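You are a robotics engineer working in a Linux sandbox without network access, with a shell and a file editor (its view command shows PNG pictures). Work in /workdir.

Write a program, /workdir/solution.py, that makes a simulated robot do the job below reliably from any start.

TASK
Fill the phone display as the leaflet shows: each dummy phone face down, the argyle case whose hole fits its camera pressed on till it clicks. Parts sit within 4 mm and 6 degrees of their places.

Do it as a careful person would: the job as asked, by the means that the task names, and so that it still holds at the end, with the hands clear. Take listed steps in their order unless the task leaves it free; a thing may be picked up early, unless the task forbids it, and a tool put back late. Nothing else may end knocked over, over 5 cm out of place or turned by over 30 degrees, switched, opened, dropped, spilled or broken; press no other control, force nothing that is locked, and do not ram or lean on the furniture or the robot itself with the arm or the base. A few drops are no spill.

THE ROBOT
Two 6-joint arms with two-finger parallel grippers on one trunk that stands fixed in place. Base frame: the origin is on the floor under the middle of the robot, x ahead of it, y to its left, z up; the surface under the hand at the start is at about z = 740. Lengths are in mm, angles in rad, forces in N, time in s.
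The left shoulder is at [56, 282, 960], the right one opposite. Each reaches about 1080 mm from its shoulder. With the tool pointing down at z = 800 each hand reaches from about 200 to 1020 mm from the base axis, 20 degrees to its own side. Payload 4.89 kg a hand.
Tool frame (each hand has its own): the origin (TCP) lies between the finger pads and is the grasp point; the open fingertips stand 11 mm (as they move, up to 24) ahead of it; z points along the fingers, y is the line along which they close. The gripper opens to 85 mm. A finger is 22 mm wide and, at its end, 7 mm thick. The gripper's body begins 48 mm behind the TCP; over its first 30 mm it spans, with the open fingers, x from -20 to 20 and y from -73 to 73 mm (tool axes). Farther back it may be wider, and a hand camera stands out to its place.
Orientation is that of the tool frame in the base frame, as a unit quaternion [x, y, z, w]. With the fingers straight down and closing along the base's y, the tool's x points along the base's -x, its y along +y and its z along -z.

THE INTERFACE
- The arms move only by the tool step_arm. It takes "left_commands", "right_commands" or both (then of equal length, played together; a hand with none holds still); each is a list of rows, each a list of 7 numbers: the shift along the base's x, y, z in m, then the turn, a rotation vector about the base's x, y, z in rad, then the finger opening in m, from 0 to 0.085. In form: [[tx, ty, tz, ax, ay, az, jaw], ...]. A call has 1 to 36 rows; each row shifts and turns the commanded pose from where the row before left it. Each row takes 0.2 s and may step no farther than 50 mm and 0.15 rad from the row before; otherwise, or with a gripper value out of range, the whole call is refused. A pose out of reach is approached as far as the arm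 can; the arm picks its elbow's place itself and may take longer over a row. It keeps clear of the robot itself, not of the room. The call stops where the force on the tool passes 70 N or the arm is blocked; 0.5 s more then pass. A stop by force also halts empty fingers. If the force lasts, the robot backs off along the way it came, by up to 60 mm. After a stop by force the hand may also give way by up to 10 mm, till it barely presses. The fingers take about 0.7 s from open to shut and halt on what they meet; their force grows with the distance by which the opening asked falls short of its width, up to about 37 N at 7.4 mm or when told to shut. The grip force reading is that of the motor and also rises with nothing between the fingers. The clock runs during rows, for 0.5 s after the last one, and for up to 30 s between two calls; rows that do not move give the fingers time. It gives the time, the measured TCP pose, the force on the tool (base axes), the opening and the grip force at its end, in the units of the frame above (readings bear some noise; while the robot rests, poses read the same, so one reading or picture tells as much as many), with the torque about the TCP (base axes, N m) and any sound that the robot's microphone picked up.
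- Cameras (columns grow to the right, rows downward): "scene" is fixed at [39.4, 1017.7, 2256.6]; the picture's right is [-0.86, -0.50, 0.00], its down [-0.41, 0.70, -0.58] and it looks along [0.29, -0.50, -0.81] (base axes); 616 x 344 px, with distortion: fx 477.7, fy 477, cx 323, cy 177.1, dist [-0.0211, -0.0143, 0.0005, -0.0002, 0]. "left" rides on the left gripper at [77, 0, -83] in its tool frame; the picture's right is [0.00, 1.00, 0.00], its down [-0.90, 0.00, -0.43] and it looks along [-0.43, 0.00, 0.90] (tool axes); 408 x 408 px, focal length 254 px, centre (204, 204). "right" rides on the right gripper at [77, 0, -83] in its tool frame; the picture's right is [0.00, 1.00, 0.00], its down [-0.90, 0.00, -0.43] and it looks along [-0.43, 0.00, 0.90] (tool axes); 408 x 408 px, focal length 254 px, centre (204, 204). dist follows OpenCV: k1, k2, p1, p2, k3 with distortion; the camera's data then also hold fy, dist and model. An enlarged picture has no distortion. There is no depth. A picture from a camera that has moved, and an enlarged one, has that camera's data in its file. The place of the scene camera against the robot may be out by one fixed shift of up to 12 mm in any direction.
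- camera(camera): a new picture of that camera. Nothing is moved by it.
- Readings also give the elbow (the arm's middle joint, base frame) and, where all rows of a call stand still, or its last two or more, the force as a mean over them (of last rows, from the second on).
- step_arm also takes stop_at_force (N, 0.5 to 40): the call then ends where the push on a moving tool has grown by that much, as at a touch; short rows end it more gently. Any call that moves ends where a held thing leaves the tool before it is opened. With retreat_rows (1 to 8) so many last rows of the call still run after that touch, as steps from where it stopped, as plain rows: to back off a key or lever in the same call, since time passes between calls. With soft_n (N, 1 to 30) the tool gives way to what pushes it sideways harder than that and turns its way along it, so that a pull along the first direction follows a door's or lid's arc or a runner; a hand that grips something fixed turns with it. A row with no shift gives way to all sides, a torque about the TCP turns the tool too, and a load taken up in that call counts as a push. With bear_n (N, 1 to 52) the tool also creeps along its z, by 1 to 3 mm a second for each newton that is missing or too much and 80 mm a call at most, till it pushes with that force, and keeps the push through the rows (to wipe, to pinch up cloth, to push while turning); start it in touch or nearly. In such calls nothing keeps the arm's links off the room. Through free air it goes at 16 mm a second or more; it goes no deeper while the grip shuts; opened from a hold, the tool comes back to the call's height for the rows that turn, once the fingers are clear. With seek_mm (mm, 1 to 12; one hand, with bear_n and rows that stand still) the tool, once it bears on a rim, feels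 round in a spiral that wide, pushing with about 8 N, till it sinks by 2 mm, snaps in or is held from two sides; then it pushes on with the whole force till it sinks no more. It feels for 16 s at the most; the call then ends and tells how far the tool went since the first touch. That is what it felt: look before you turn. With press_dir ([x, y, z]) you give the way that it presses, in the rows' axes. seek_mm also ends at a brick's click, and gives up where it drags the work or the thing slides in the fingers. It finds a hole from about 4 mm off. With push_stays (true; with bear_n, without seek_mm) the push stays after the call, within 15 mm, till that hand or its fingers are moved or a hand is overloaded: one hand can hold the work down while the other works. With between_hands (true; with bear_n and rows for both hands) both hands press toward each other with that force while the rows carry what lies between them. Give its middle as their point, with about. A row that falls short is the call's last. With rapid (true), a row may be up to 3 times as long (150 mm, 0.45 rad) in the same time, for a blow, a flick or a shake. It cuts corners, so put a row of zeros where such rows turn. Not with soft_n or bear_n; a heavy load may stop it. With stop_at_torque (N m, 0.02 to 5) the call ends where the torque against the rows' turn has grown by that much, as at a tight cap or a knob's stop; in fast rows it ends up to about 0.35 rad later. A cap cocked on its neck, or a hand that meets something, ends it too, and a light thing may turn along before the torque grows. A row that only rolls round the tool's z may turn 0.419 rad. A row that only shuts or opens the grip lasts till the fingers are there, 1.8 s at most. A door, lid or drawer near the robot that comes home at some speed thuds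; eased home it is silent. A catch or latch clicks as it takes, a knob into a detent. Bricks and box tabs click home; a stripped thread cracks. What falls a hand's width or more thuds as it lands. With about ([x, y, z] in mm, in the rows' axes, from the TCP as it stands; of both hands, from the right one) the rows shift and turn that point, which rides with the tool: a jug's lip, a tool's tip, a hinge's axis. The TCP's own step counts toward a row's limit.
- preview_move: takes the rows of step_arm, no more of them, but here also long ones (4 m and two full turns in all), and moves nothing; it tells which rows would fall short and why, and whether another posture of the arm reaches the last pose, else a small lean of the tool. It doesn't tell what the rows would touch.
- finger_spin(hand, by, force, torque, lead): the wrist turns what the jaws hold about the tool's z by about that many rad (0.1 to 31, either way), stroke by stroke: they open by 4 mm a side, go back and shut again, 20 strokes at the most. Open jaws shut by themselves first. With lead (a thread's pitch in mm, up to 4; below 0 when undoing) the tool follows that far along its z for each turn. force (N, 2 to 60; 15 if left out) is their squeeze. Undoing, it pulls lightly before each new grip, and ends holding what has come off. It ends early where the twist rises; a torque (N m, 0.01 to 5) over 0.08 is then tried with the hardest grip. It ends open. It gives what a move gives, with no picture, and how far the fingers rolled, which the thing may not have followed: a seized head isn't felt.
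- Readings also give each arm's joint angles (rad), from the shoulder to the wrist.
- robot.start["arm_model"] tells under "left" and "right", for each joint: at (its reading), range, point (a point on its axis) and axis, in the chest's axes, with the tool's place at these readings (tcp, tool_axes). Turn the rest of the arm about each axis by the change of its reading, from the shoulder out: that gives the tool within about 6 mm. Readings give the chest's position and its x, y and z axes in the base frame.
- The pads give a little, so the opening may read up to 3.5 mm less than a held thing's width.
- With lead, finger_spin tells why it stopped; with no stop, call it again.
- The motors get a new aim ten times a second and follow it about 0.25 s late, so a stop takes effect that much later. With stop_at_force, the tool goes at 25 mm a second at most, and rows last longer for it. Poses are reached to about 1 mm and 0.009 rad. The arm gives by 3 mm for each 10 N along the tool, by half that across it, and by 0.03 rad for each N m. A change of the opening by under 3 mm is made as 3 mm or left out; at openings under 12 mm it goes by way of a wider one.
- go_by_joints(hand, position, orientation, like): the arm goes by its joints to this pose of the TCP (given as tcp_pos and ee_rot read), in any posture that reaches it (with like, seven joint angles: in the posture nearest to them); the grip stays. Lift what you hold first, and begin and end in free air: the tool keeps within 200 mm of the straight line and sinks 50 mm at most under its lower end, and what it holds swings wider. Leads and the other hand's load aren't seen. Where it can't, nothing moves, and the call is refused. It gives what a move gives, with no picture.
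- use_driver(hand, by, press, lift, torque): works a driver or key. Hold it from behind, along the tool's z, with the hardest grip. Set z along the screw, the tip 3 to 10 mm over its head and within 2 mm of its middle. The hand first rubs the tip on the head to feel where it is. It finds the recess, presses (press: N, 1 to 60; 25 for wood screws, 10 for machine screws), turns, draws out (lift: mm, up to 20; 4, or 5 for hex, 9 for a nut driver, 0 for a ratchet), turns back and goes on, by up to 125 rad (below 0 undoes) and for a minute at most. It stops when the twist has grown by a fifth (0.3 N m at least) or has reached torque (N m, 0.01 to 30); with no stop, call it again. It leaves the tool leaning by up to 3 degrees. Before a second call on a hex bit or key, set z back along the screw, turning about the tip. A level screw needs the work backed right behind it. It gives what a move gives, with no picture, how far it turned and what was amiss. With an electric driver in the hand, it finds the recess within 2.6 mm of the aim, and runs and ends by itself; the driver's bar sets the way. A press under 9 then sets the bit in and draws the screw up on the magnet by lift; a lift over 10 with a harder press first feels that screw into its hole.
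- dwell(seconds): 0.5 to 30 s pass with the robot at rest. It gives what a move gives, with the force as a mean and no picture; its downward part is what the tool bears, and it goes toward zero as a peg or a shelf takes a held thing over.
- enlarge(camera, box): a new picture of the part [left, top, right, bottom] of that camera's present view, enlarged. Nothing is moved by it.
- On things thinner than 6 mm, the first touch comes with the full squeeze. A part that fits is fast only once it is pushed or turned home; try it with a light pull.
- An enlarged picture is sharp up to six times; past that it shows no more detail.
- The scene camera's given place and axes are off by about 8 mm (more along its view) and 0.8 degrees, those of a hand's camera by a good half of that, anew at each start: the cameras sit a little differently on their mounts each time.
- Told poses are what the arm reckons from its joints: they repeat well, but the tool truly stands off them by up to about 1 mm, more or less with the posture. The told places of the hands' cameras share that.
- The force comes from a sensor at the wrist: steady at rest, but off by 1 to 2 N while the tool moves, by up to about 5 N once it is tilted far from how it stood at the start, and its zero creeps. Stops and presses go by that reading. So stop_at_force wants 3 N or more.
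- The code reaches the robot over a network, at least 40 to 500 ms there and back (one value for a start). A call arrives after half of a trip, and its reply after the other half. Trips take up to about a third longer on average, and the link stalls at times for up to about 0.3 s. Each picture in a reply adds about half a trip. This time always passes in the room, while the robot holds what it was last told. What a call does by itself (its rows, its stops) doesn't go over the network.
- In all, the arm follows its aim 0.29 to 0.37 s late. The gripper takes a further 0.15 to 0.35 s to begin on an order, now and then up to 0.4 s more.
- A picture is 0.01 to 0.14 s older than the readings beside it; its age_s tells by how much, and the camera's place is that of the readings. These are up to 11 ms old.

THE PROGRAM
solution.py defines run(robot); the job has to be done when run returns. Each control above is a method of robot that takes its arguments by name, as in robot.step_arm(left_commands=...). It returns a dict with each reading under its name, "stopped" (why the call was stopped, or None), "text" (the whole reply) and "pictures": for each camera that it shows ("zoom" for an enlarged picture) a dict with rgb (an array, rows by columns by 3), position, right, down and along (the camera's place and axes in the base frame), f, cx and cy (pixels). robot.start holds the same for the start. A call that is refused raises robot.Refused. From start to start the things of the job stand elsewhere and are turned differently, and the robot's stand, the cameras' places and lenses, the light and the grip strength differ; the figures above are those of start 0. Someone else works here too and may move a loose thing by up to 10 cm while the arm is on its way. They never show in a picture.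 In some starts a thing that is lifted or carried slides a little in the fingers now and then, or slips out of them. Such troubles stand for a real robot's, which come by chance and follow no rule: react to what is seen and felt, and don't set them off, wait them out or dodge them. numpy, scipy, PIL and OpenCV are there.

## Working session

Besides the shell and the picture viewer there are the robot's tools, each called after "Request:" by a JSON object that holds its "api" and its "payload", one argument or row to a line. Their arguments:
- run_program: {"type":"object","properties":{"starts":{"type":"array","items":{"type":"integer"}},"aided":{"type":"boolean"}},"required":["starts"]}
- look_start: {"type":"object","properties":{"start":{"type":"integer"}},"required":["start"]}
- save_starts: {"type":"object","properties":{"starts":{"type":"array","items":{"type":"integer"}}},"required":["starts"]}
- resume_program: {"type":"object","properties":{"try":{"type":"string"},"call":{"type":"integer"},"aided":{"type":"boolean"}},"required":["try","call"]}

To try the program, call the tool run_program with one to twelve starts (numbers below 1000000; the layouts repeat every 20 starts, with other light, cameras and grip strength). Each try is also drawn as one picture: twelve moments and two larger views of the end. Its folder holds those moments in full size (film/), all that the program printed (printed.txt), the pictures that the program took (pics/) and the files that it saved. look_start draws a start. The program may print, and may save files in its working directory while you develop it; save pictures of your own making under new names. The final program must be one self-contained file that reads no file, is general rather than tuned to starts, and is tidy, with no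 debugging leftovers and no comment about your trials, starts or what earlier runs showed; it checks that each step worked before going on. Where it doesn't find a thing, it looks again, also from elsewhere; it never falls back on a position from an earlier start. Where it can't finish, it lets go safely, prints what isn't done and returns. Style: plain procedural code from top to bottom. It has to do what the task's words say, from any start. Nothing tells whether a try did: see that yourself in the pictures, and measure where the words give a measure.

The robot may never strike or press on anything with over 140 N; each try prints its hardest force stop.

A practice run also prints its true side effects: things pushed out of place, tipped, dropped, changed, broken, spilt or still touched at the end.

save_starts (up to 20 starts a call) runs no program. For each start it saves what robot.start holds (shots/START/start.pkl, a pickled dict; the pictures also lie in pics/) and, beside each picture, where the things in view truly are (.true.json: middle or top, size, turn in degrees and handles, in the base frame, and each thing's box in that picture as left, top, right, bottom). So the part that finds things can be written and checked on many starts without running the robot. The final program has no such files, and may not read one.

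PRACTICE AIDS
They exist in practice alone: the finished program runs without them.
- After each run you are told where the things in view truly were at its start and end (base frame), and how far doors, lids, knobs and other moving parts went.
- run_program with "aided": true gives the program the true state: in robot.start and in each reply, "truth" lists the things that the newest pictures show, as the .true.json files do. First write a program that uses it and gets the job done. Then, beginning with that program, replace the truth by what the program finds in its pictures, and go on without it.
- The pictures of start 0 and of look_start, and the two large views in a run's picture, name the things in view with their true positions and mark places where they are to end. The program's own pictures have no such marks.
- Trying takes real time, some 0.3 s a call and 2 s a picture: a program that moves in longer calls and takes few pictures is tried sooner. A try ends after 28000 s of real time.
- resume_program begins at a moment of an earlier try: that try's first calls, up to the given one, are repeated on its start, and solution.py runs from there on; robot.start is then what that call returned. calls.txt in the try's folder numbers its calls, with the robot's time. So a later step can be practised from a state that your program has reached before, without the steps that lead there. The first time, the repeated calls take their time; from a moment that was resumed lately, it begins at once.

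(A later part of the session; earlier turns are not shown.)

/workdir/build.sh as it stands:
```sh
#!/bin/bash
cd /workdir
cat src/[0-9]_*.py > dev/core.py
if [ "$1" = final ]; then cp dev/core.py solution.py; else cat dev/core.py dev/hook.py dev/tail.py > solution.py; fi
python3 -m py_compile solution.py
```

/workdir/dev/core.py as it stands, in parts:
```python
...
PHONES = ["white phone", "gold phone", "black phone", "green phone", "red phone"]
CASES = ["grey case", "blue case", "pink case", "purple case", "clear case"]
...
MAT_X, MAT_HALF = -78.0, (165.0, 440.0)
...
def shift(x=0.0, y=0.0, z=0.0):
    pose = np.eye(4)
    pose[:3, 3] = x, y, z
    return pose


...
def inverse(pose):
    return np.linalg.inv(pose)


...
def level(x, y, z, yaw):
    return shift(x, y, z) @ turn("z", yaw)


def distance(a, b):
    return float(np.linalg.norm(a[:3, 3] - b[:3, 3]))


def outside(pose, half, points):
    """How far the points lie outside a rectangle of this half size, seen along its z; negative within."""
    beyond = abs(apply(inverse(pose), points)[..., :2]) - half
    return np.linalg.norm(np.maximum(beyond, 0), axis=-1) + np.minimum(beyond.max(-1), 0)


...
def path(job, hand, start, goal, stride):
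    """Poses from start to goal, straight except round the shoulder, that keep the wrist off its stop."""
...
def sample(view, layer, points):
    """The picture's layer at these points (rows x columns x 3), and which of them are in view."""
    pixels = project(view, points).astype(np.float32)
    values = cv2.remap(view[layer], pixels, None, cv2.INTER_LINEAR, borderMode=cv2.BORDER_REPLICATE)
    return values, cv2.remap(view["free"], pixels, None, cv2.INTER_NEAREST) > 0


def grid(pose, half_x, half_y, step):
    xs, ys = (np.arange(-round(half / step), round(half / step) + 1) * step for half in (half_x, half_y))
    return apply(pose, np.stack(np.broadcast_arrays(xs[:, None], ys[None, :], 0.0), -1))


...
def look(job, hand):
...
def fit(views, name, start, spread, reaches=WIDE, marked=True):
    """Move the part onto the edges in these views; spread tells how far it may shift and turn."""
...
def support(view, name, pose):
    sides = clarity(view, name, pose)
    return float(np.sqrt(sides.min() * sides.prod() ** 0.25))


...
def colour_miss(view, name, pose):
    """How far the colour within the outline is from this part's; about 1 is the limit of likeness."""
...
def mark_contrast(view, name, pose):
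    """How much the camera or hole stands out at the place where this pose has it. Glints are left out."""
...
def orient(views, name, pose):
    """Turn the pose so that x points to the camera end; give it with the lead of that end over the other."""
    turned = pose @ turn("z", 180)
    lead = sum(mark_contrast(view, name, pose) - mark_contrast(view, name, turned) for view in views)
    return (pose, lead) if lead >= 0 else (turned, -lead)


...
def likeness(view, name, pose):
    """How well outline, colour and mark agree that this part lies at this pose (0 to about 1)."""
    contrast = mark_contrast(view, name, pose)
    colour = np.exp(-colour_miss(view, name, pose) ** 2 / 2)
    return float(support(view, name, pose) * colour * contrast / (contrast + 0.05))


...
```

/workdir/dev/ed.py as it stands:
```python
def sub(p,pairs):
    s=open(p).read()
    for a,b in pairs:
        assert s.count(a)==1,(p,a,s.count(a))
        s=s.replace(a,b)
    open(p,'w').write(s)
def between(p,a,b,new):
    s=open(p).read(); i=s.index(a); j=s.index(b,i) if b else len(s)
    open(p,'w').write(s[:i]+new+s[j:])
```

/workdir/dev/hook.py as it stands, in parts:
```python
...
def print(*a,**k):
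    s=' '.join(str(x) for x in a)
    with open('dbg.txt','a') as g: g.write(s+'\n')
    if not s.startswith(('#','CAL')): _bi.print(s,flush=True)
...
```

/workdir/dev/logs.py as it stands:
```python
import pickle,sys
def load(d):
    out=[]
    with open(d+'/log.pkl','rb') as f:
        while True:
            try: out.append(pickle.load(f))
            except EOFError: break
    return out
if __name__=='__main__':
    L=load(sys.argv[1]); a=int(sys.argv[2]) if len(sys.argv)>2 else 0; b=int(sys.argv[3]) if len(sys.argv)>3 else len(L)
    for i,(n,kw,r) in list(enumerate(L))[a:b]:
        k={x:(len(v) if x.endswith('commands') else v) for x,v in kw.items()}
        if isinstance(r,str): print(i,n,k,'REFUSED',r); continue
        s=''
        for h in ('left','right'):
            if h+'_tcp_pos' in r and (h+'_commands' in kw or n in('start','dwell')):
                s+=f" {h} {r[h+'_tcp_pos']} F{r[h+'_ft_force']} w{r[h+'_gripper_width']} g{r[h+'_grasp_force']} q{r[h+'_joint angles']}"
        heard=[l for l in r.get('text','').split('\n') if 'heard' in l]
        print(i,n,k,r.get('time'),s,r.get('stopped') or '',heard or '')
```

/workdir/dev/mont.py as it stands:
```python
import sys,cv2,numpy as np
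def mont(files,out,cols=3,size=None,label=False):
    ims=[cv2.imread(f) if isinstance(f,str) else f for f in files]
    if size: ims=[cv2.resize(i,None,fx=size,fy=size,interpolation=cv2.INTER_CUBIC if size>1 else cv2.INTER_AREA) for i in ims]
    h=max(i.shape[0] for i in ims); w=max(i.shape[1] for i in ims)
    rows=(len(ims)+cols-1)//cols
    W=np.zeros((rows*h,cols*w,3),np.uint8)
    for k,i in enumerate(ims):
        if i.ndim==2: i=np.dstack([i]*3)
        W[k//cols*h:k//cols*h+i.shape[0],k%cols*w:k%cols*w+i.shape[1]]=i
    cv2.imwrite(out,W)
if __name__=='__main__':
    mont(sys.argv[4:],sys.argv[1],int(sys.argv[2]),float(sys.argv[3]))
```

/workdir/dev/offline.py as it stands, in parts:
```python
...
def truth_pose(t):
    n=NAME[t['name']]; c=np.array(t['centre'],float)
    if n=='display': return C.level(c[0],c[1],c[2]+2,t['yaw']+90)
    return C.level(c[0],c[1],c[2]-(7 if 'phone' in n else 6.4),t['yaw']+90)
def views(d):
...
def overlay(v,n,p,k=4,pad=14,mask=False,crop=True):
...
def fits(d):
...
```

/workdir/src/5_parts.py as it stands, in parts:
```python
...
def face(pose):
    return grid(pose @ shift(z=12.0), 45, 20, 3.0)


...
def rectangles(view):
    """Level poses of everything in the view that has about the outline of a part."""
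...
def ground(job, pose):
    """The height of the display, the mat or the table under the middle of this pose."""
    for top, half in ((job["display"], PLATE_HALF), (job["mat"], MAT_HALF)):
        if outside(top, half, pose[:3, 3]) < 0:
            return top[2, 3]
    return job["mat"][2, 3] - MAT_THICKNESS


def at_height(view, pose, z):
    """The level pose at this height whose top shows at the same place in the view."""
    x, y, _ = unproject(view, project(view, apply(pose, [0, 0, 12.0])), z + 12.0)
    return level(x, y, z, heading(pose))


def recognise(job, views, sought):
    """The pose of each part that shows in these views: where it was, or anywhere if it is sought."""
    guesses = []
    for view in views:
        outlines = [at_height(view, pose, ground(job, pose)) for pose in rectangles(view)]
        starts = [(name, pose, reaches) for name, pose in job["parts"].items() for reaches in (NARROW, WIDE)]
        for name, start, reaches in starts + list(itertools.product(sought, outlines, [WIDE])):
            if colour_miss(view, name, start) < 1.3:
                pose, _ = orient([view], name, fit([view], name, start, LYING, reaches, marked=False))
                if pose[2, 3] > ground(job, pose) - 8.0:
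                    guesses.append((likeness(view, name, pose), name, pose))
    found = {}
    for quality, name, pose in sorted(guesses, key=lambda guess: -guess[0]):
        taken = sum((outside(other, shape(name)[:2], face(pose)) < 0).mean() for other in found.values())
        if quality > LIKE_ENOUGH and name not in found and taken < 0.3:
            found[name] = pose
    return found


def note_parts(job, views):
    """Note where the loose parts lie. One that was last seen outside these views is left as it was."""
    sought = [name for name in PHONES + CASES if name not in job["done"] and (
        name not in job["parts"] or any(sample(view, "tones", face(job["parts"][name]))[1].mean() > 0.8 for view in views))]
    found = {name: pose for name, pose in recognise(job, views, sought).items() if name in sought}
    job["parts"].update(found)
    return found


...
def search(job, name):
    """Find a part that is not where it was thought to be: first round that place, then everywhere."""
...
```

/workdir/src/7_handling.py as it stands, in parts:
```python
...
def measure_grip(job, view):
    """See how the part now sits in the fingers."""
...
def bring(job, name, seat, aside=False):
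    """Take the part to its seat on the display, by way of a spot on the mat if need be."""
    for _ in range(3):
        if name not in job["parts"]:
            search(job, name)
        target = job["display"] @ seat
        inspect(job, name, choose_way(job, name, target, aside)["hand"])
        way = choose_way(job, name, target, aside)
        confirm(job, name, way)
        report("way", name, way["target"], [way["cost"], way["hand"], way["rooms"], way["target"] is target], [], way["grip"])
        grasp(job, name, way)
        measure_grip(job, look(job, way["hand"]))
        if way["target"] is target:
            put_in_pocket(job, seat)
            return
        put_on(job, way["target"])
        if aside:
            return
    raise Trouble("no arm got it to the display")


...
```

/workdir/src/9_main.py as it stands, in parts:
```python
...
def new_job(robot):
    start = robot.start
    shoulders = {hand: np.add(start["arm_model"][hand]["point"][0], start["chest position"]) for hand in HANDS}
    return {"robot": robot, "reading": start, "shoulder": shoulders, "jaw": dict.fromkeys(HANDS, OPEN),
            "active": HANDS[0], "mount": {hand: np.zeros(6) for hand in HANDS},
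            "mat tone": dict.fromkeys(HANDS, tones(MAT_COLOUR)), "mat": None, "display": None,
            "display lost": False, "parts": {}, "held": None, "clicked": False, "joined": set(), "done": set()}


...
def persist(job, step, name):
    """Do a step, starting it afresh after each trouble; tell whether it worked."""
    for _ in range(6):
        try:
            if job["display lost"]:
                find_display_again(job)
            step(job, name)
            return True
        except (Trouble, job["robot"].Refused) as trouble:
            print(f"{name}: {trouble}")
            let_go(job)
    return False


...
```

Request:
{"api": "run_program", "payload": {
  "starts": [20,22,23,24],
  "aided": true
}}

```text
start 20: the program ran to its end; ended at 869 s after 440 calls; force stops 0; side effects: none; picture: runs/020_start20/film.png
truly, at the start (base frame, mm): white dummy phone middle [603.0, 247.0, 755.0], turned -87.0 degrees; gold dummy phone middle [614.0, 566.0, 753.0], turned -71.0 degrees; black dummy phone middle [603.0, 161.0, 755.0], turned -92.0 degrees; green dummy phone middle [569.0, 422.0, 755.0], turned -96.0 degrees; red dummy phone middle [603.0, 333.0, 755.0], turned -89.0 degrees; small grey argyle case middle [603.0, -103.0, 754.0], turned -87.0 degrees; small blue argyle case middle [619.0, -372.0, 751.0], turned -6.0 degrees; small pink argyle case middle [603.0, 69.0, 754.0], turned -92.0 degrees; small purple argyle case middle [597.0, -225.0, 754.0], turned 1.0 degrees; small clear argyle case middle [603.0, -17.0, 754.0], turned -88.0 degrees; phone work mat middle [695.0, 115.0, 744.0], turned -90.0 degrees; phone display middle [773.0, 115.0, 755.0], turned -90.0 degrees
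truly, at the end (base frame, mm): black dummy phone middle [780.0, 114.0, 764.0], turned -90.0 degrees; green dummy phone middle [780.0, 30.0, 764.0], turned -90.0 degrees; red dummy phone middle [780.0, -55.0, 764.0], turned -90.0 degrees; small grey argyle case middle [781.0, 286.0, 764.0], turned -90.0 degrees; small blue argyle case middle [780.0, 200.0, 764.0], turned -90.0 degrees; small pink argyle case middle [780.0, 114.0, 764.0], turned -90.0 degrees; small purple argyle case middle [780.0, 30.0, 764.0], turned -90.0 degrees; small clear argyle case middle [780.0, -55.0, 764.0], turned -90.0 degrees
The display is filled.
CPU 72.5

start 22: the program ran to its end; ended at 825 s after 495 calls; force stops 0; side effects: none; picture: runs/020_start22/film.png
truly, at the start (base frame, mm): white dummy phone middle [353.0, 97.0, 755.0], turned -87.0 degrees; gold dummy phone middle [333.0, 411.0, 754.0], turned -106.0 degrees; black dummy phone middle [353.0, 11.0, 755.0], turned -92.0 degrees; green dummy phone middle [353.0, 269.0, 755.0], turned -93.0 degrees; red dummy phone middle [353.0, 183.0, 755.0], turned -89.0 degrees; small grey argyle case middle [353.0, -253.0, 754.0], turned -87.0 degrees; small blue argyle case middle [386.0, -501.0, 752.0], turned 53.0 degrees; small pink argyle case middle [353.0, -81.0, 754.0], turned -92.0 degrees; small purple argyle case middle [353.0, -339.0, 754.0], turned -91.0 degrees; small clear argyle case middle [353.0, -167.0, 754.0], turned -88.0 degrees; leaflet middle [740.0, -35.0, 873.0], turned -90.0 degrees; phone display middle [523.0, -35.0, 755.0], turned -90.0 degrees; phone work mat middle [445.0, -35.0, 744.0], turned -90.0 degrees; purple t-shirt middle [768.0, -618.0, 784.0], its own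 corners (two of the hem, then the upper outer ends) [[862.0, -610.0, 743.0], [758.0, -637.0, 742.0], [849.0, -489.0, 752.0], [837.0, -677.0, 741.0]], the middle of its top edge [658.0, -586.0, 744.0], 12% lying open; blue polishing cloth middle [709.0, 474.0, 758.0], its own corners [[649.0, 547.0, 749.0], [687.0, 465.0, 741.0], [696.0, 419.0, 744.0], [762.0, 554.0, 741.0]], 26% lying open
truly, at the end (base frame, mm): white dummy phone middle [530.0, 135.0, 764.0], turned -90.0 degrees; gold dummy phone middle [530.0, 50.0, 764.0], turned -90.0 degrees; black dummy phone middle [530.0, -35.0, 764.0], turned -90.0 degrees; green dummy phone middle [530.0, -119.0, 764.0], turned -90.0 degrees; red dummy phone middle [530.0, -205.0, 764.0], turned -90.0 degrees; small grey argyle case middle [530.0, 135.0, 764.0], turned -90.0 degrees; small blue argyle case middle [530.0, 50.0, 764.0], turned -90.0 degrees; small pink argyle case middle [530.0, -35.0, 764.0], turned -90.0 degrees; small purple argyle case middle [530.0, -119.0, 764.0], turned -90.0 degrees; small clear argyle case middle [530.0, -205.0, 764.0], turned -90.0 degrees
gold phone: the left arm was stopped: stopped in row 7 (left hand): the held thing left the tool; the commanded pose is now the measured one
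gold phone: the left arm was stopped: stopped in row 7 (left hand): the held thing left the tool; the commanded pose is now the measured one
red phone: the left arm was stopped: stopped in row 10 (left hand): the held thing left the tool; the commanded pose is now the measured one
The display is filled.
CPU 82.9

start 23: the program ran to its end; ended at 763 s after 446 calls; force stops 0; side effects: none; picture: runs/020_start23/film.png
truly, at the start (base frame, mm): white dummy phone middle [703.0, 247.0, 755.0], turned -87.0 degrees; gold dummy phone middle [748.0, 540.0, 755.0], turned -159.0 degrees; black dummy phone middle [703.0, 161.0, 755.0], turned -92.0 degrees; green dummy phone middle [703.0, 419.0, 755.0], turned -93.0 degrees; red dummy phone middle [703.0, 333.0, 755.0], turned -89.0 degrees; small grey argyle case middle [664.0, -107.0, 754.0], turned -89.0 degrees; small blue argyle case middle [693.0, -370.0, 751.0], turned 39.0 degrees; small pink argyle case middle [703.0, 69.0, 754.0], turned -92.0 degrees; small purple argyle case middle [703.0, -189.0, 754.0], turned -91.0 degrees; small clear argyle case middle [703.0, -17.0, 754.0], turned -88.0 degrees; phone work mat middle [795.0, 115.0, 744.0], turned -90.0 degrees; phone display middle [873.0, 115.0, 755.0], turned -90.0 degrees
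truly, at the end (base frame, mm): gold dummy phone middle [880.0, 200.0, 764.0], turned -90.0 degrees; black dummy phone middle [880.0, 115.0, 764.0], turned -90.0 degrees; green dummy phone middle [880.0, 29.0, 764.0], turned -90.0 degrees; red dummy phone middle [881.0, -55.0, 764.0], turned -90.0 degrees; small grey argyle case middle [881.0, 284.0, 764.0], turned -90.0 degrees; small blue argyle case middle [880.0, 200.0, 764.0], turned -90.0 degrees; small pink argyle case middle [880.0, 115.0, 764.0], turned -90.0 degrees; small purple argyle case middle [880.0, 29.0, 764.0], turned -90.0 degrees; small clear argyle case middle [881.0, -55.0, 764.0], turned -90.0 degrees
truly, parts that move: brown carton front bottom flap turns from 90 (shut) to 0 (open) degrees: 0 at the start, 0 to 0 on the way, 0 at the end
The display is filled.
CPU 75.5

start 24: the program ran to its end; ended at 698 s after 444 calls; force stops 0; side effects: none; picture: runs/020_start24/film.png
truly, at the start (base frame, mm): white dummy phone middle [603.0, 247.0, 755.0], turned -87.0 degrees; gold dummy phone middle [665.0, 522.0, 755.0], turned 126.0 degrees; black dummy phone middle [603.0, 161.0, 755.0], turned -92.0 degrees; green dummy phone middle [603.0, 419.0, 755.0], turned -93.0 degrees; red dummy phone middle [603.0, 333.0, 755.0], turned -89.0 degrees; small grey argyle case middle [603.0, -103.0, 754.0], turned -87.0 degrees; small blue argyle case middle [596.0, -342.0, 752.0], turned 99.0 degrees; small pink argyle case middle [603.0, 69.0, 754.0], turned -92.0 degrees; small purple argyle case middle [579.0, -219.0, 754.0], turned 149.0 degrees; small clear argyle case middle [603.0, -17.0, 754.0], turned -88.0 degrees; phone work mat middle [695.0, 115.0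, 744.0], turned -90.0 degrees; phone display middle [773.0, 115.0, 755.0], turned -90.0 degrees
truly, at the end (base frame, mm): black dummy phone middle [780.0, 115.0, 764.0], turned -90.0 degrees; green dummy phone middle [780.0, 30.0, 764.0], turned -90.0 degrees; red dummy phone middle [780.0, -55.0, 764.0], turned -90.0 degrees; small grey argyle case middle [780.0, 285.0, 764.0], turned -90.0 degrees; small blue argyle case middle [780.0, 200.0, 764.0], turned -90.0 degrees; small pink argyle case middle [780.0, 115.0, 764.0], turned -90.0 degrees; small purple argyle case middle [780.0, 30.0, 764.0], turned -90.0 degrees; small clear argyle case middle [603.0, -17.0, 754.0], turned -88.0 degrees
purple case: the fingers did not close on its sides
clear case: neither arm can move the clear case
clear case: neither arm can move the clear case
clear case: neither arm can move the clear case
clear case: neither arm can move the clear case
clear case: neither arm can move the clear case
clear case: neither arm can move the clear case
Not done: clear case
CPU 78.5
```

```bash
cd /workdir; python3 dev/summ.py runs/020_*; grep -n "clear" runs/020_start24/dbg.txt | cut -c1-200; python3 dev/logs.py runs/020_start24 355 385 | cut -c1-190
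```

```text
runs/020_start20 inspect[0.7 1.  1.4 0.6] grip[1.3 1.  2.  0.8] pocket[1.1 0.8 1.8 1. ] F3@216 [(236, 'stopped in row 3 (left hand): the held t'), (343, 'stopped in row 3 (left hand): the held t'), (424, 'stopped in row 3 (right hand): the held ')] snaps 5 []
   #254 way     blue case    (605.7 -111.4 748.9) h0.4 s0.0 rel(-0.0 0.0 21.7 0.0 180.0 0.0) 33.23 right [26. 26.] False
   slip? #367 grip    purple case  (782.2 28.4 793.2) h0.5 s0.7 err(1.3 -0.6 -0.3) dh0.5 T0 rel(1.8 -0.5 -4.7 0.0 0.5 0.3) 0.59 0.74 0.77 [0.78 0.78 0.77 0.78]
   The display is filled.
   CPU 72.5
runs/020_start22 inspect[0.9 1.  1.1 0.8] grip[1.9 1.4 1.7 0.7] pocket[1.5 1.5 0.9 0.7] F2@480 [(91, 'stopped in row 7 (left hand): the held t'), (112, 'stopped in row 7 (left hand): the held t'), (226, 'stopped in row 10 (left hand): the held '), (363, 'stopped in row 3 (right hand): the held '), (402, 'stopped in row 3 (right hand): the held '), (482, 'stopped in row 3 (right hand): the held ')] snaps 5 []
   gold phone: the left arm was stopped: stopped in row 7 (left hand): the held thing left the tool; the commanded pose is now the measured one
   gold phone: the left arm was stopped: stopped in row 7 (left hand): the held thing left the tool; the commanded pose is now the measured one
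   #126 way     gold phone   (530.3 51.0 756.9) h0.3 s0.0 rel(-16.0 0.0 22.6 0.0 180.0 0.0) 31.00 left [26. 11.] True
   red phone: the left arm was stopped: stopped in row 10 (left hand): the held thing left the tool; the commanded pose is now the measured one
   #316 way     blue case    (503.9 -379.7 748.6) h59.7 s0.0 rel(0.0 -0.0 21.7 -180.0 0.0 0.0) 31.01 right [26. 26.] False
   The display is filled.
   CPU 82.9
runs/020_start23 inspect[0.8 0.8 1.  0.2] grip[1.4 0.8 1.1 0.7] pocket[1.3 0.6 0.9 0.4] F4@178 [(234, 'stopped in row 3 (left hand): the held t'), (342, 'stopped in row 3 (left hand): the held t'), (386, 'stopped in row 3 (left hand): the held t'), (428, 'stopped in row 3 (right hand): the held ')] snaps 5 []
   #251 way     blue case    (705.4 174.8 749.3) h-0.1 s0.0 rel(-0.0 0.0 21.7 0.0 180.0 0.0) 33.16 right [26. 26.] False
   The display is filled.
   CPU 75.5
runs/020_start24 inspect[1.1 0.7 0.9 0.6] grip[1.6 1.1 1.1 0.6] pocket[1.2 1.  1.1 0.4] F8@364 [(303, 'stopped in row 3 (left hand): the held t')] snaps 4 []
   #253 way     blue case    (605.7 -65.6 748.6) h60.1 s0.0 rel(0.0 -0.0 21.7 -180.0 0.0 0.0) 32.33 right [26. 26.] False
   purple case: the fingers did not close on its sides
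   clear case: neither arm can move the clear case
   clear case: neither arm can move the clear case
   clear case: neither arm can move the clear case
   clear case: neither arm can move the clear case
   clear case: neither arm can move the clear case
   clear case: neither arm can move the clear case
   Not done: clear case
   CPU 78.5
12:#42 survey  clear case   (976.3 -23.5 740.7) h90.1 s4.6 err(372.8 -6.4 -6.8) dh88.1 T0 
126:clear case: neither arm can move the clear case
128:clear case: neither arm can move the clear case
130:clear case: neither arm can move the clear case
132:clear case: neither arm can move the clear case
134:clear case: neither arm can move the clear case
136:clear case: neither arm can move the clear case
141:Not done: clear case
355 step_arm {'right_commands': 7} 555.8  right [634.7, -288.8, 850.9] F[0.4, 0.1, -0.8] w84.8 g0.1 q[-0.002, 0.517, 0.0, 1.649, 1.927, 1.576, -0.005]  
356 camera {'camera': 'right'} None   
357 preview_move {'right_commands': 21} None   
358 step_arm {'right_commands': 20} 561.5  right [580.6, -219.1, 878.7] F[0.3, -0.4, -0.7] w84.8 g0.1 q[0.131, 0.321, 0.0, 1.92, 2.243, 1.581, 2.25]  
359 step_arm {'right_commands': 3} 562.8  right [579.3, -219.5, 813.8] F[0.2, -0.2, -0.3] w84.8 g0.0 q[0.126, 0.429, 0.0, 1.977, 2.409, 1.573, 2.244]  
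360 camera {'camera': 'right'} None   
361 step_arm {'right_commands': 2} 564.2  right [580.3, -218.8, 804.0] F[0.1, -0.3, 0.3] w74.1 g0.1 q[0.127, 0.45, 0.0, 1.979, 2.431, 1.573, 2.244]  
362 step_arm {'right_commands': 2} 565.3  right [579.2, -219.0, 784.6] F[0.1, -0.5, -0.1] w74.1 g0.0 q[0.126, 0.487, 0.0, 1.991, 2.482, 1.573, 2.244]  
363 step_arm {'right_commands': 7, 'stop_at_force': 5.0} 567.5  right [580.7, -220.0, 769.2] F[0.2, 0.0, -0.1] w74.1 g0.0 q[0.124, 0.52, 0.0, 1.995, 2.519, 1.571, 2.243]  
364 step_arm {'right_commands': 2} 569.8  right [579.8, -219.6, 771.9] F[-2.5, -0.8, 7.7] w0.0 g24.8 q[0.126, 0.515, 0.0, 1.995, 2.512, 1.573, 2.243]  
365 step_arm {'right_commands': 2} 571.8  right [579.9, -219.7, 772.4] F[0.7, -0.8, 0.9] w11.7 g0.1 q[0.126, 0.513, 0.0, 1.997, 2.512, 1.573, 2.243]  
366 step_arm {'right_commands': 6} 573.8  right [580.2, -219.2, 846.4] F[0.2, -0.3, -0.3] w12.0 g0.0 q[0.126, 0.372, 0.0, 1.951, 2.325, 1.573, 2.243]  
367 step_arm {'right_commands': 2} 574.9  right [580.4, -219.3, 850.5] F[0.2, -0.5, -0.8] w12.0 g0.0 q[0.126, 0.365, 0.0, 1.948, 2.314, 1.573, 2.243]  
368 step_arm {'right_commands': 2} 576.9  right [580.4, -219.3, 850.5] F[0.1, -0.6, -0.8] w85.3 g0.1 q[0.126, 0.365, 0.0, 1.948, 2.314, 1.573, 2.243]  
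369 step_arm {'right_commands': 19} 581.4  right [802.5, 29.0, 837.4] F[-0.1, -0.4, 0.0] w85.3 g0.1 q[0.384, 1.115, 0.0, 0.616, 1.682, 1.555, 0.382]  
370 camera {'camera': 'right'} None   
371 preview_move {'right_commands': 20} None   
372 step_arm {'right_commands': 2} 583.3  right [802.4, 28.9, 850.1] F[0.0, -0.9, -0.9] w85.3 g0.0 q[0.384, 1.108, 0.0, 0.6, 1.658, 1.555, 0.382]  
373 step_arm {'right_commands': 10} 586.1  right [635.6, -219.6, 850.8] F[0.5, 0.0, -0.8] w85.3 g0.1 q[0.101, 0.552, 0.0, 1.592, 1.908, 1.541, 0.098]  
374 camera {'camera': 'right'} None   
375 step_arm {'right_commands': 6} 588.5  right [725.0, -188.0, 850.6] F[0.3, -0.6, -0.8] w85.3 g0.1 q[0.131, 0.756, 0.0, 1.237, 1.756, 1.536, 0.126]  
376 camera {'camera': 'right'} None   
377 step_arm {'right_commands': 7} 590.8  right [726.4, -328.3, 850.8] F[0.4, 0.3, -0.5] w85.3 g0.2 q[-0.058, 0.689, 0.0, 1.354, 1.808, 1.588, -0.056]  
378 camera {'camera': 'right'} None   
379 preview_move {'right_commands': 21} None   
380 step_arm {'right_commands': 21} 596.6  right [670.4, -259.8, 879.0] F[0.3, -0.7, -0.4] w85.3 g0.1 q[0.044, 0.468, 0.0, 1.693, 2.159, 1.574, 2.231]  
381 step_arm {'right_commands': 3} 598.0  right [669.7, -258.7, 815.1] F[0.0, -0.2, 0.1] w85.3 g0.1 q[0.045, 0.56, 0.0, 1.745, 2.306, 1.574, 2.224]  
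382 camera {'camera': 'right'} None   
383 step_arm {'right_commands': 2} 600.0  right [670.9, -258.5, 804.5] F[0.2, -0.3, 0.4] w74.4 g0.0 q[0.045, 0.579, 0.0, 1.749, 2.328, 1.574, 2.224]  
384 step_arm {'right_commands': 2} 601.1  right [669.8, -258.6, 785.5] F[-0.2, -0.5, 0.0] w74.4 g0.0 q[0.047, 0.611, 0.0, 1.754, 2.356, 1.576, 2.232]  
```

```bash
cd /workdir; python3 - <<'E'
import sys; sys.path.insert(0,'dev')
import offline as O, core as C, numpy as np, cv2
from mont import mont
job,V,T=O.views('runs/020_start24')
S=[v for v in V if 28<=v['call']<=42]
print([(v['call'],v['hand']) for v in S])
S=S[-2:]
bad=C.level(976.3,-23.5,740.7,90.1); good=O.truth_pose(T['clear case'])
I=[]
for v in S:
    for p in (bad,good):
        q,_=C.orient([v],'clear case',C.fit([v],'clear case',p,C.LYING,marked=False))
        print(v['call'],q[:3,3].round(1),C.likeness(v,'clear case',q),C.support(v,'clear case',q),C.colour_miss(v,'clear case',q),C.mark_contrast(v,'clear case',q))
    im=O.overlay(v,'clear case',bad,2,crop=False); I.append(im)
mont(I,'/tmp/m.png',2)
E
```

```text
[(28, 'right'), (30, 'right'), (32, 'right'), (35, 'left'), (37, 'left'), (40, 'right'), (42, 'right')]
40 [976.3 -23.5 740.7] 0.0 0.0 inf 0.0
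40 [603.7 -18.3 749.2] 0.0 0.0 1.423951685660463 0.0
42 [975.4 -23.3 741.6] 0.6255668905799638 0.8910264125276192 0.7509675830925407 0.6722635220516013
42 [603.2 -17.5 745.8] 0.5019938752763087 0.8388398628373372 0.7012990552963675 0.1630140586590511
```

View /tmp/m.png

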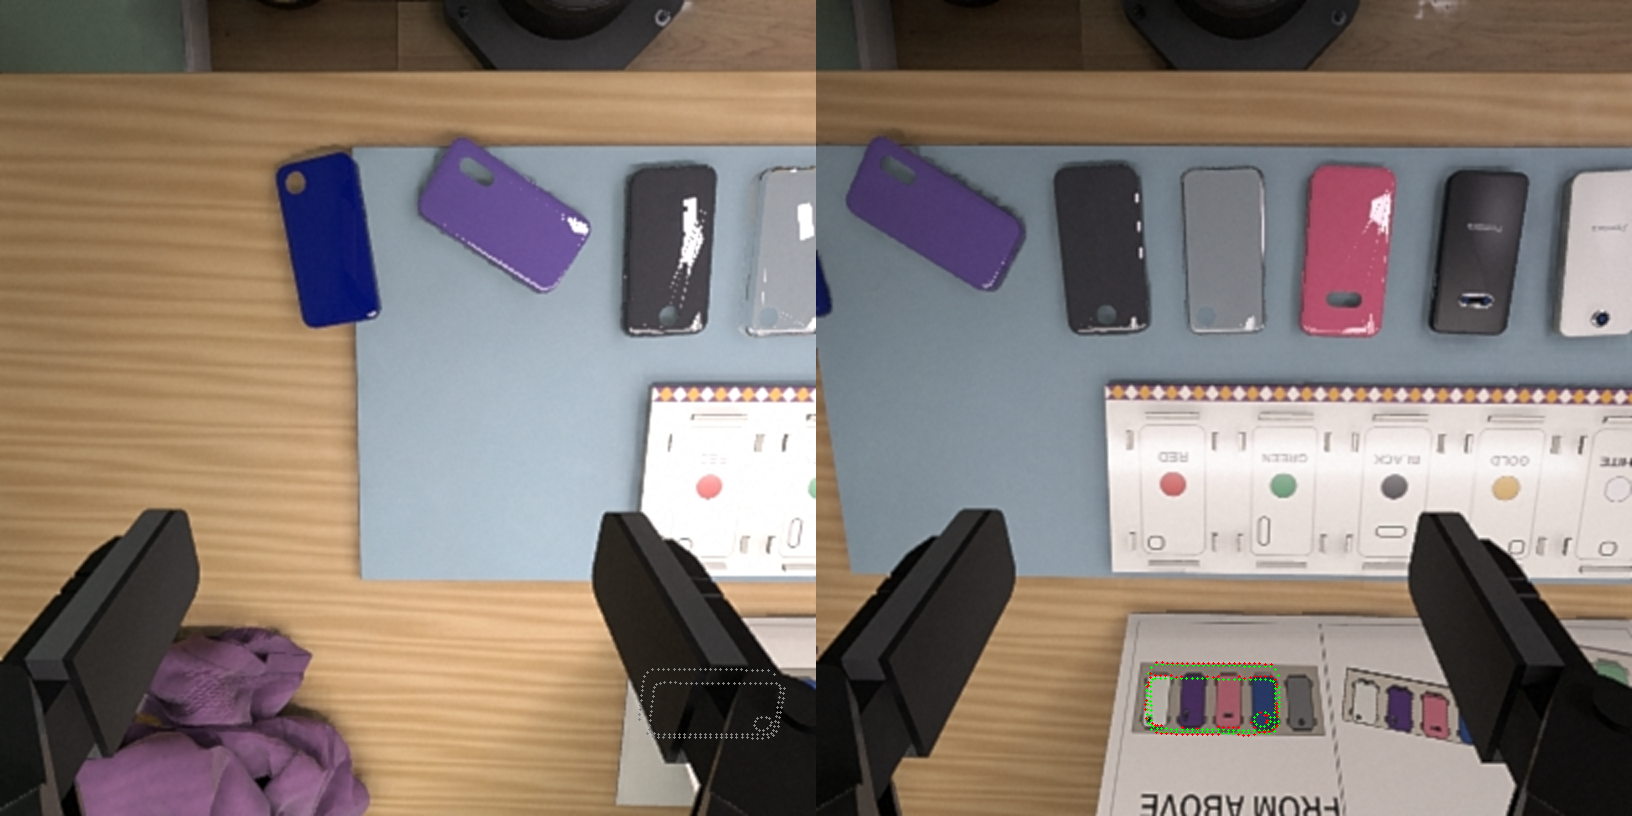

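```bash
cd /workdir; python3 - <<'E'
import sys; sys.path.insert(0,'dev')
from ed import sub
sub('src/5_parts.py',[
('''def recognise(job, views, sought):
    """The pose of each part that shows in these views: where it was, or anywhere if it is sought."""
    guesses = []
    for view in views:
        outlines = [at_height(view, pose, ground(job, pose)) for pose in rectangles(view)]
''','''def failures(job, name, pose):
    """How often the part was gone for in vain at about this place."""
    return sum(other == name and distance(pose, place) < 15.0 for other, place in job["tried"])


def recognise(job, views, sought):
    """The pose of each part that shows in these views: where it was, or anywhere if it is sought.

    The leaflet behind the mat shows pictures of the parts, so nothing is looked for there.
    """
    guesses = []
    for view in views:
        outlines = [at_height(view, pose, ground(job, pose)) for pose in rectangles(view)
                    if (inverse(job["mat"]) @ pose)[0, 3] < MAT_HALF[0] + 15.0]
'''),
('key=lambda guess: -guess[0]):','key=lambda guess: -guess[0] * 0.75 ** failures(job, *guess[1:])):'),
('''    sought = [name for name in PHONES + CASES if name not in job["done"] and (
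        name not in job["parts"] or any(sample(view, "tones", face(job["parts"][name]))[1].mean() > 0.8 for view in views))]
''','''    hidden = [name for name, pose in job["parts"].items()
              if all(sample(view, "tones", face(pose))[1].mean() < 0.8 for view in views)]
    sought = [name for name in PHONES + CASES if name not in job["done"] and name not in hidden]
'''),
])
sub('src/7_handling.py',[
('''        if name not in job["parts"]:
            search(job, name)
        target = job["display"] @ seat
''','''        if name in job["parts"] and failures(job, name, job["parts"][name]) >= 2:
            del job["parts"][name]
        if name not in job["parts"]:
            search(job, name)
        job["tried"].append((name, job["parts"][name]))
        target = job["display"] @ seat
'''),
('''        measure_grip(job, look(job, way["hand"]))
''','''        measure_grip(job, look(job, way["hand"]))
        job["tried"].pop()
'''),
])
sub('src/9_main.py',[('"held": None, "clicked": False, "joined": set(), "done": set()}','"tried": [], "held": None, "clicked": False,\n            "joined": set(), "done": set()}'),
('for _ in range(6):','for _ in range(8):')])
E
./build.sh
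cat > /tmp/fp.py <<'E'
import sys; sys.path.insert(0,'/workdir/dev')
import offline as O, core as C, numpy as np, itertools, pickle
for d in sys.argv[1:]:
    job,V,T=O.views(d)
    job['mat']=job['display']@C.shift(C.MAT_X,0,-9)
    F=O.fits(d); calls={r['n'] for r in F if r['kind']=='survey'}|{r['n'] for r in F if r['kind'] in('pocket',)}
    n0=min(calls)
    for v in V:
        if not (n0-8<=v['call']<=n0 or v['call'] in calls): continue
        # tones relative to the mat
        spots=C.grid(job['mat'],150,425,6.0); val,seen=C.sample(v,'tones',spots)
        for n,t in v['truth'].items(): seen&=C.outside(O.truth_pose(t),C.PLATE_HALF if n=='display' else (57,29),spots)>10
        if seen.sum()>40: v['tones']-=np.median(val[seen],0)
        outl=[C.at_height(v,p,C.ground(job,p)) for p in C.rectangles(v) if (C.inverse(job['mat'])@p)[0,3]<180]
        for name,st in itertools.product(C.PHONES+C.CASES,outl):
            if C.colour_miss(v,name,st)<1.3:
                p,_=C.orient([v],name,C.fit([v],name,st,C.LYING,C.WIDE,marked=False))
                if p[2,3]<C.ground(job,p)-8: continue
                q=C.likeness(v,name,p)
                near=[n for n,t in v['truth'].items() if n!='display' and np.linalg.norm(np.array(t['centre'][:2])-p[:2,3])<12]
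                if q>0.28 and name not in near:
                    print(d[5:],v['call'],name,'%.2f'%q,near,(C.inverse(job['display'])@p)[:3,3].round(0),flush=True)
E
(python3 /tmp/fp.py runs/020_start2[02] runs/019_* runs/017_start[15] > /tmp/fp1.txt 2>&1 &  python3 /tmp/fp.py runs/020_start2[34] runs/018_* runs/017_start3 > /tmp/fp2.txt 2>&1; wait)
cat /tmp/fp1.txt /tmp/fp2.txt | wc -l; cat /tmp/fp1.txt /tmp/fp2.txt | grep "\[\]" | sort -k5 -r | head -30; cat /tmp/fp1.txt /tmp/fp2.txt | grep -v "\[\]" | awk '{k=$3" "$4" as "$6" "$7; n[k]++; if($5>m[k])m[k]=$5} END{for(k in n)print k,n[k],m[k]}'
```

```text
Still running in the background as job /tmp/bash_jobs.1000/029de7900350 (pid 3885).
```

```bash
cat /tmp/bash_jobs.1000/029de7900350/stdout | cut -c1-150 | head -70; cat /tmp/bash_jobs.1000/029de7900350/stderr
```

```text
30
018_start12 310 black phone 0.43 [] [-16.  -1.  -2.]
018_start12 310 grey case 0.43 [] [-13.  -1.  -1.]
020_start24 135 black phone 0.38 [] [-13.  -0.   0.]
018_start17 34 red phone 0.37 [] [-135.  221.   -9.]
018_start12 278 black phone 0.36 [] [-16.  -1.  -2.]
020_start20 135 black phone 0.36 [] [-12.  -0.  -2.]
020_start24 42 black phone 0.35 [] [-188.   47.  -11.]
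020_start24 166 black phone 0.35 [] [-16.  -1.  -1.]
020_start24 239 black phone 0.35 [] [-16.   0.  -1.]
018_start12 36 red phone 0.35 [] [-131.  221.  -10.]
017_start3 32 red phone 0.34 [] [-136.  218.   -9.]
020_start23 435 blue case 0.34 [] [ 9. 63. -0.]
020_start23 237 grey case 0.32 [] [-16.   4.   1.]
020_start23 34 red phone 0.32 [] [-134.  219.   -9.]
020_start24 306 black phone 0.32 [] [-13.  -0.   0.]
020_start23 294 clear case 0.31 [] [77. 64. -8.]
020_start23 435 clear case 0.31 [] [48. 54. -3.]
020_start24 35 red phone 0.31 [] [-134.  219.   -9.]
018_start12 278 grey case 0.31 [] [-13.  -1.  -1.]
020_start23 294 blue case 0.31 [] [ 8. 62.  1.]
017_start3 235 black phone 0.30 [] [-18.  -1.  -2.]
017_start3 292 black phone 0.30 [] [-17.  -1.  -3.]
017_start3 235 grey case 0.30 [] [-16.   3.   1.]
020_start20 166 black phone 0.29 [] [-17.   1.  -6.]
020_start24 306 grey case 0.29 [] [-11.  -2.  -5.]
018_start12 206 green phone 0.28 [] [ 43. -86.   0.]
grey case as ['black phone'] 3 0.37
black phone as ['white phone', 1 0.39
```

Request:
{"api": "run_program", "payload": {
  "starts": [24,26,27,28,30],
  "aided": true
}}

```text
start 24: the program ran to its end; ended at 694 s after 439 calls; force stops 0; side effects: none; picture: runs/021_start24/film.png
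truly, at the start (base frame, mm): white dummy phone middle [603.0, 247.0, 755.0], turned -87.0 degrees; gold dummy phone middle [665.0, 522.0, 755.0], turned 126.0 degrees; black dummy phone middle [603.0, 161.0, 755.0], turned -92.0 degrees; green dummy phone middle [603.0, 419.0, 755.0], turned -93.0 degrees; red dummy phone middle [603.0, 333.0, 755.0], turned -89.0 degrees; small grey argyle case middle [603.0, -103.0, 754.0], turned -87.0 degrees; small blue argyle case middle [596.0, -342.0, 752.0], turned 99.0 degrees; small pink argyle case middle [603.0, 69.0, 754.0], turned -92.0 degrees; small purple argyle case middle [579.0, -219.0, 754.0], turned 149.0 degrees; small clear argyle case middle [603.0, -17.0, 754.0], turned -88.0 degrees; phone work mat middle [695.0, 115.0, 744.0], turned -90.0 degrees; phone display middle [773.0, 115.0, 755.0], turned -90.0 degrees
truly, at the end (base frame, mm): black dummy phone middle [780.0, 115.0, 764.0], turned -90.0 degrees; green dummy phone middle [780.0, 30.0, 764.0], turned -90.0 degrees; red dummy phone middle [781.0, -55.0, 764.0], turned -90.0 degrees; small grey argyle case middle [781.0, 285.0, 764.0], turned -90.0 degrees; small blue argyle case middle [780.0, 199.0, 764.0], turned -90.0 degrees; small pink argyle case middle [780.0, 115.0, 764.0], turned -90.0 degrees; small purple argyle case middle [780.0, 30.0, 764.0], turned -90.0 degrees; small clear argyle case middle [781.0, -55.0, 764.0], turned -90.0 degrees
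The display is filled.
CPU 76.2

start 26: the program ran to its end; ended at 698 s after 412 calls; force stops 0; side effects: none; picture: runs/021_start26/film.png
truly, at the start (base frame, mm): white dummy phone middle [403.0, 247.0, 755.0], turned -87.0 degrees; gold dummy phone middle [446.0, 566.0, 754.0], turned 22.0 degrees; black dummy phone middle [403.0, 161.0, 755.0], turned -92.0 degrees; green dummy phone middle [403.0, 419.0, 755.0], turned -93.0 degrees; red dummy phone middle [403.0, 333.0, 755.0], turned -89.0 degrees; small grey argyle case middle [403.0, -103.0, 754.0], turned -87.0 degrees; small blue argyle case middle [348.0, -320.0, 753.0], turned -44.0 degrees; small pink argyle case middle [403.0, 69.0, 754.0], turned -92.0 degrees; small purple argyle case middle [403.0, -189.0, 754.0], turned -91.0 degrees; small clear argyle case middle [371.0, -21.0, 754.0], turned 95.0 degrees; purple t-shirt middle [818.0, -468.0, 784.0], its own corners (two of the hem, then the upper outer ends) [[912.0, -460.0, 743.0], [808.0, -487.0, 742.0], [899.0, -339.0, 752.0], [887.0, -527.0, 741.0]], the middle of its top edge [708.0, -436.0, 744.0], 12% lying open; blue polishing cloth middle [759.0, 624.0, 758.0], its own corners [[699.0, 697.0, 749.0], [737.0, 615.0, 741.0], [746.0, 569.0, 744.0], [812.0, 704.0, 741.0]], 26% lying open; leaflet middle [790.0, 115.0, 873.0], turned -90.0 degrees; phone display middle [573.0, 115.0, 755.0], turned -90.0 degrees; phone work mat middle [495.0, 115.0, 744.0], turned -90.0 degrees
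truly, at the end (base frame, mm): black dummy phone middle [580.0, 115.0, 764.0], turned -90.0 degrees; green dummy phone middle [580.0, 30.0, 764.0], turned -90.0 degrees; red dummy phone middle [580.0, -55.0, 764.0], turned -90.0 degrees; small grey argyle case middle [580.0, 284.0, 764.0], turned -90.0 degrees; small blue argyle case middle [580.0, 200.0, 764.0], turned -90.0 degrees; small pink argyle case middle [580.0, 115.0, 764.0], turned -90.0 degrees; small purple argyle case middle [580.0, 30.0, 764.0], turned -90.0 degrees; small clear argyle case middle [580.0, -55.0, 764.0], turned -90.0 degrees
The display is filled.
CPU 69.9

start 27: the program ran to its end; ended at 1004 s after 502 calls; force stops 0; side effects: none; picture: runs/021_start27/film.png
truly, at the start (base frame, mm): white dummy phone middle [403.0, 147.0, 755.0], turned -87.0 degrees; gold dummy phone middle [491.0, 438.0, 755.0], turned -162.0 degrees; black dummy phone middle [403.0, 61.0, 755.0], turned -92.0 degrees; green dummy phone middle [403.0, 319.0, 755.0], turned -93.0 degrees; red dummy phone middle [403.0, 233.0, 755.0], turned -89.0 degrees; small grey argyle case middle [403.0, -203.0, 754.0], turned -87.0 degrees; small blue argyle case middle [378.0, -432.0, 753.0], turned 111.0 degrees; small pink argyle case middle [403.0, -31.0, 754.0], turned -92.0 degrees; small purple argyle case middle [415.0, -309.0, 754.0], turned -77.0 degrees; small clear argyle case middle [403.0, -117.0, 754.0], turned -88.0 degrees; leaflet middle [832.0, 2.0, 873.0], turned -88.0 degrees; phone display middle [573.0, 15.0, 755.0], turned -90.0 degrees; phone work mat middle [495.0, 15.0, 744.0], turned -90.0 degrees; blue polishing cloth middle [759.0, 524.0, 758.0], its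 own corners [[699.0, 597.0, 749.0], [737.0, 515.0, 741.0], [746.0, 469.0, 744.0], [812.0, 604.0, 741.0]], 26% lying open
truly, at the end (base frame, mm): white dummy phone middle [581.0, 186.0, 764.0], turned -90.0 degrees; gold dummy phone middle [580.0, 100.0, 764.0], turned -90.0 degrees; black dummy phone middle [580.0, 15.0, 764.0], turned -90.0 degrees; green dummy phone middle [580.0, -70.0, 764.0], turned -90.0 degrees; red dummy phone middle [580.0, -155.0, 764.0], turned -90.0 degrees; small grey argyle case middle [581.0, 186.0, 764.0], turned -90.0 degrees; small blue argyle case middle [580.0, 100.0, 764.0], turned -90.0 degrees; small pink argyle case middle [580.0, 15.0, 764.0], turned -90.0 degrees; small purple argyle case middle [580.0, -70.0, 764.0], turned -90.0 degrees; small clear argyle case middle [580.0, -155.0, 764.0], turned -90.0 degrees
white phone: it does not lie as it did
white phone: the left arm was stopped: stopped in row 6 (left hand): the held thing left the tool; the commanded pose is now the measured one
clear case: the right arm was stopped: stopped in row 8 (right hand): the held thing left the tool; the commanded pose is now the measured one
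The display is filled.
CPU 93.8

start 28: the program ran to its end; ended at 634 s after 411 calls; force stops 0; side effects: none; picture: runs/021_start28/film.png
truly, at the start (base frame, mm): white dummy phone middle [403.0, 247.0, 755.0], turned -87.0 degrees; gold dummy phone middle [418.0, 594.0, 752.0], turned -151.0 degrees; black dummy phone middle [403.0, 161.0, 755.0], turned -92.0 degrees; green dummy phone middle [403.0, 419.0, 755.0], turned -93.0 degrees; red dummy phone middle [403.0, 333.0, 755.0], turned -89.0 degrees; small grey argyle case middle [403.0, -103.0, 754.0], turned -87.0 degrees; small blue argyle case middle [365.0, -297.0, 754.0], turned -167.0 degrees; small pink argyle case middle [403.0, 69.0, 754.0], turned -92.0 degrees; small purple argyle case middle [403.0, -189.0, 754.0], turned -91.0 degrees; small clear argyle case middle [403.0, -17.0, 754.0], turned -88.0 degrees; phone display middle [573.0, 115.0, 755.0], turned -90.0 degrees; phone work mat middle [495.0, 115.0, 744.0], turned -90.0 degrees; leaflet middle [790.0, 115.0, 873.0], turned -90.0 degrees
truly, at the end (base frame, mm): black dummy phone middle [581.0, 115.0, 764.0], turned -90.0 degrees; green dummy phone middle [580.0, 30.0, 764.0], turned -90.0 degrees; red dummy phone middle [581.0, -55.0, 764.0], turned -90.0 degrees; small grey argyle case middle [580.0, 285.0, 764.0], turned -90.0 degrees; small blue argyle case middle [580.0, 201.0, 764.0], turned -90.0 degrees; small pink argyle case middle [581.0, 115.0, 764.0], turned -90.0 degrees; small purple argyle case middle [580.0, 30.0, 764.0], turned -90.0 degrees; small clear argyle case middle [581.0, -55.0, 764.0], turned -90.0 degrees
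The display is filled.
CPU 72.4

start 30: the program ran to its end; ended at 654 s after 414 calls; force stops 0; side effects: none; picture: runs/021_start30/film.png
truly, at the start (base frame, mm): white dummy phone middle [353.0, 97.0, 755.0], turned -87.0 degrees; gold dummy phone middle [319.0, 400.0, 755.0], turned 169.0 degrees; black dummy phone middle [353.0, 11.0, 755.0], turned -92.0 degrees; green dummy phone middle [353.0, 269.0, 755.0], turned -93.0 degrees; red dummy phone middle [353.0, 183.0, 755.0], turned -89.0 degrees; small grey argyle case middle [353.0, -253.0, 754.0], turned -87.0 degrees; small blue argyle case middle [377.0, -473.0, 754.0], turned 121.0 degrees; small pink argyle case middle [353.0, -81.0, 754.0], turned -92.0 degrees; small purple argyle case middle [353.0, -339.0, 754.0], turned -91.0 degrees; small clear argyle case middle [353.0, -167.0, 754.0], turned -88.0 degrees; leaflet middle [789.0, -23.0, 873.0], turned -93.0 degrees; phone display middle [523.0, -35.0, 755.0], turned -90.0 degrees; phone work mat middle [445.0, -35.0, 744.0], turned -90.0 degrees; purple t-shirt middle [769.0, -617.0, 784.0], its own corners (two of the hem, then the upper outer ends) [[862.0, -609.0, 743.0], [758.0, -636.0, 742.0], [849.0, -489.0, 752.0], [837.0, -677.0, 741.0]], the middle of its top edge [658.0, -585.0, 744.0], 12% lying open
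truly, at the end (base frame, mm): white dummy phone middle [530.0, 136.0, 764.0], turned -90.0 degrees; gold dummy phone middle [530.0, 50.0, 764.0], turned -90.0 degrees; black dummy phone middle [531.0, -34.0, 764.0], turned -90.0 degrees; green dummy phone middle [530.0, -120.0, 764.0], turned -90.0 degrees; red dummy phone middle [531.0, -205.0, 764.0], turned -90.0 degrees; small grey argyle case middle [530.0, 136.0, 764.0], turned -90.0 degrees; small blue argyle case middle [530.0, 50.0, 764.0], turned -90.0 degrees; small pink argyle case middle [531.0, -34.0, 764.0], turned -90.0 degrees; small purple argyle case middle [530.0, -120.0, 764.0], turned -90.0 degrees; small clear argyle case middle [531.0, -205.0, 764.0], turned -90.0 degrees
The display is filled.
CPU 71.6
```

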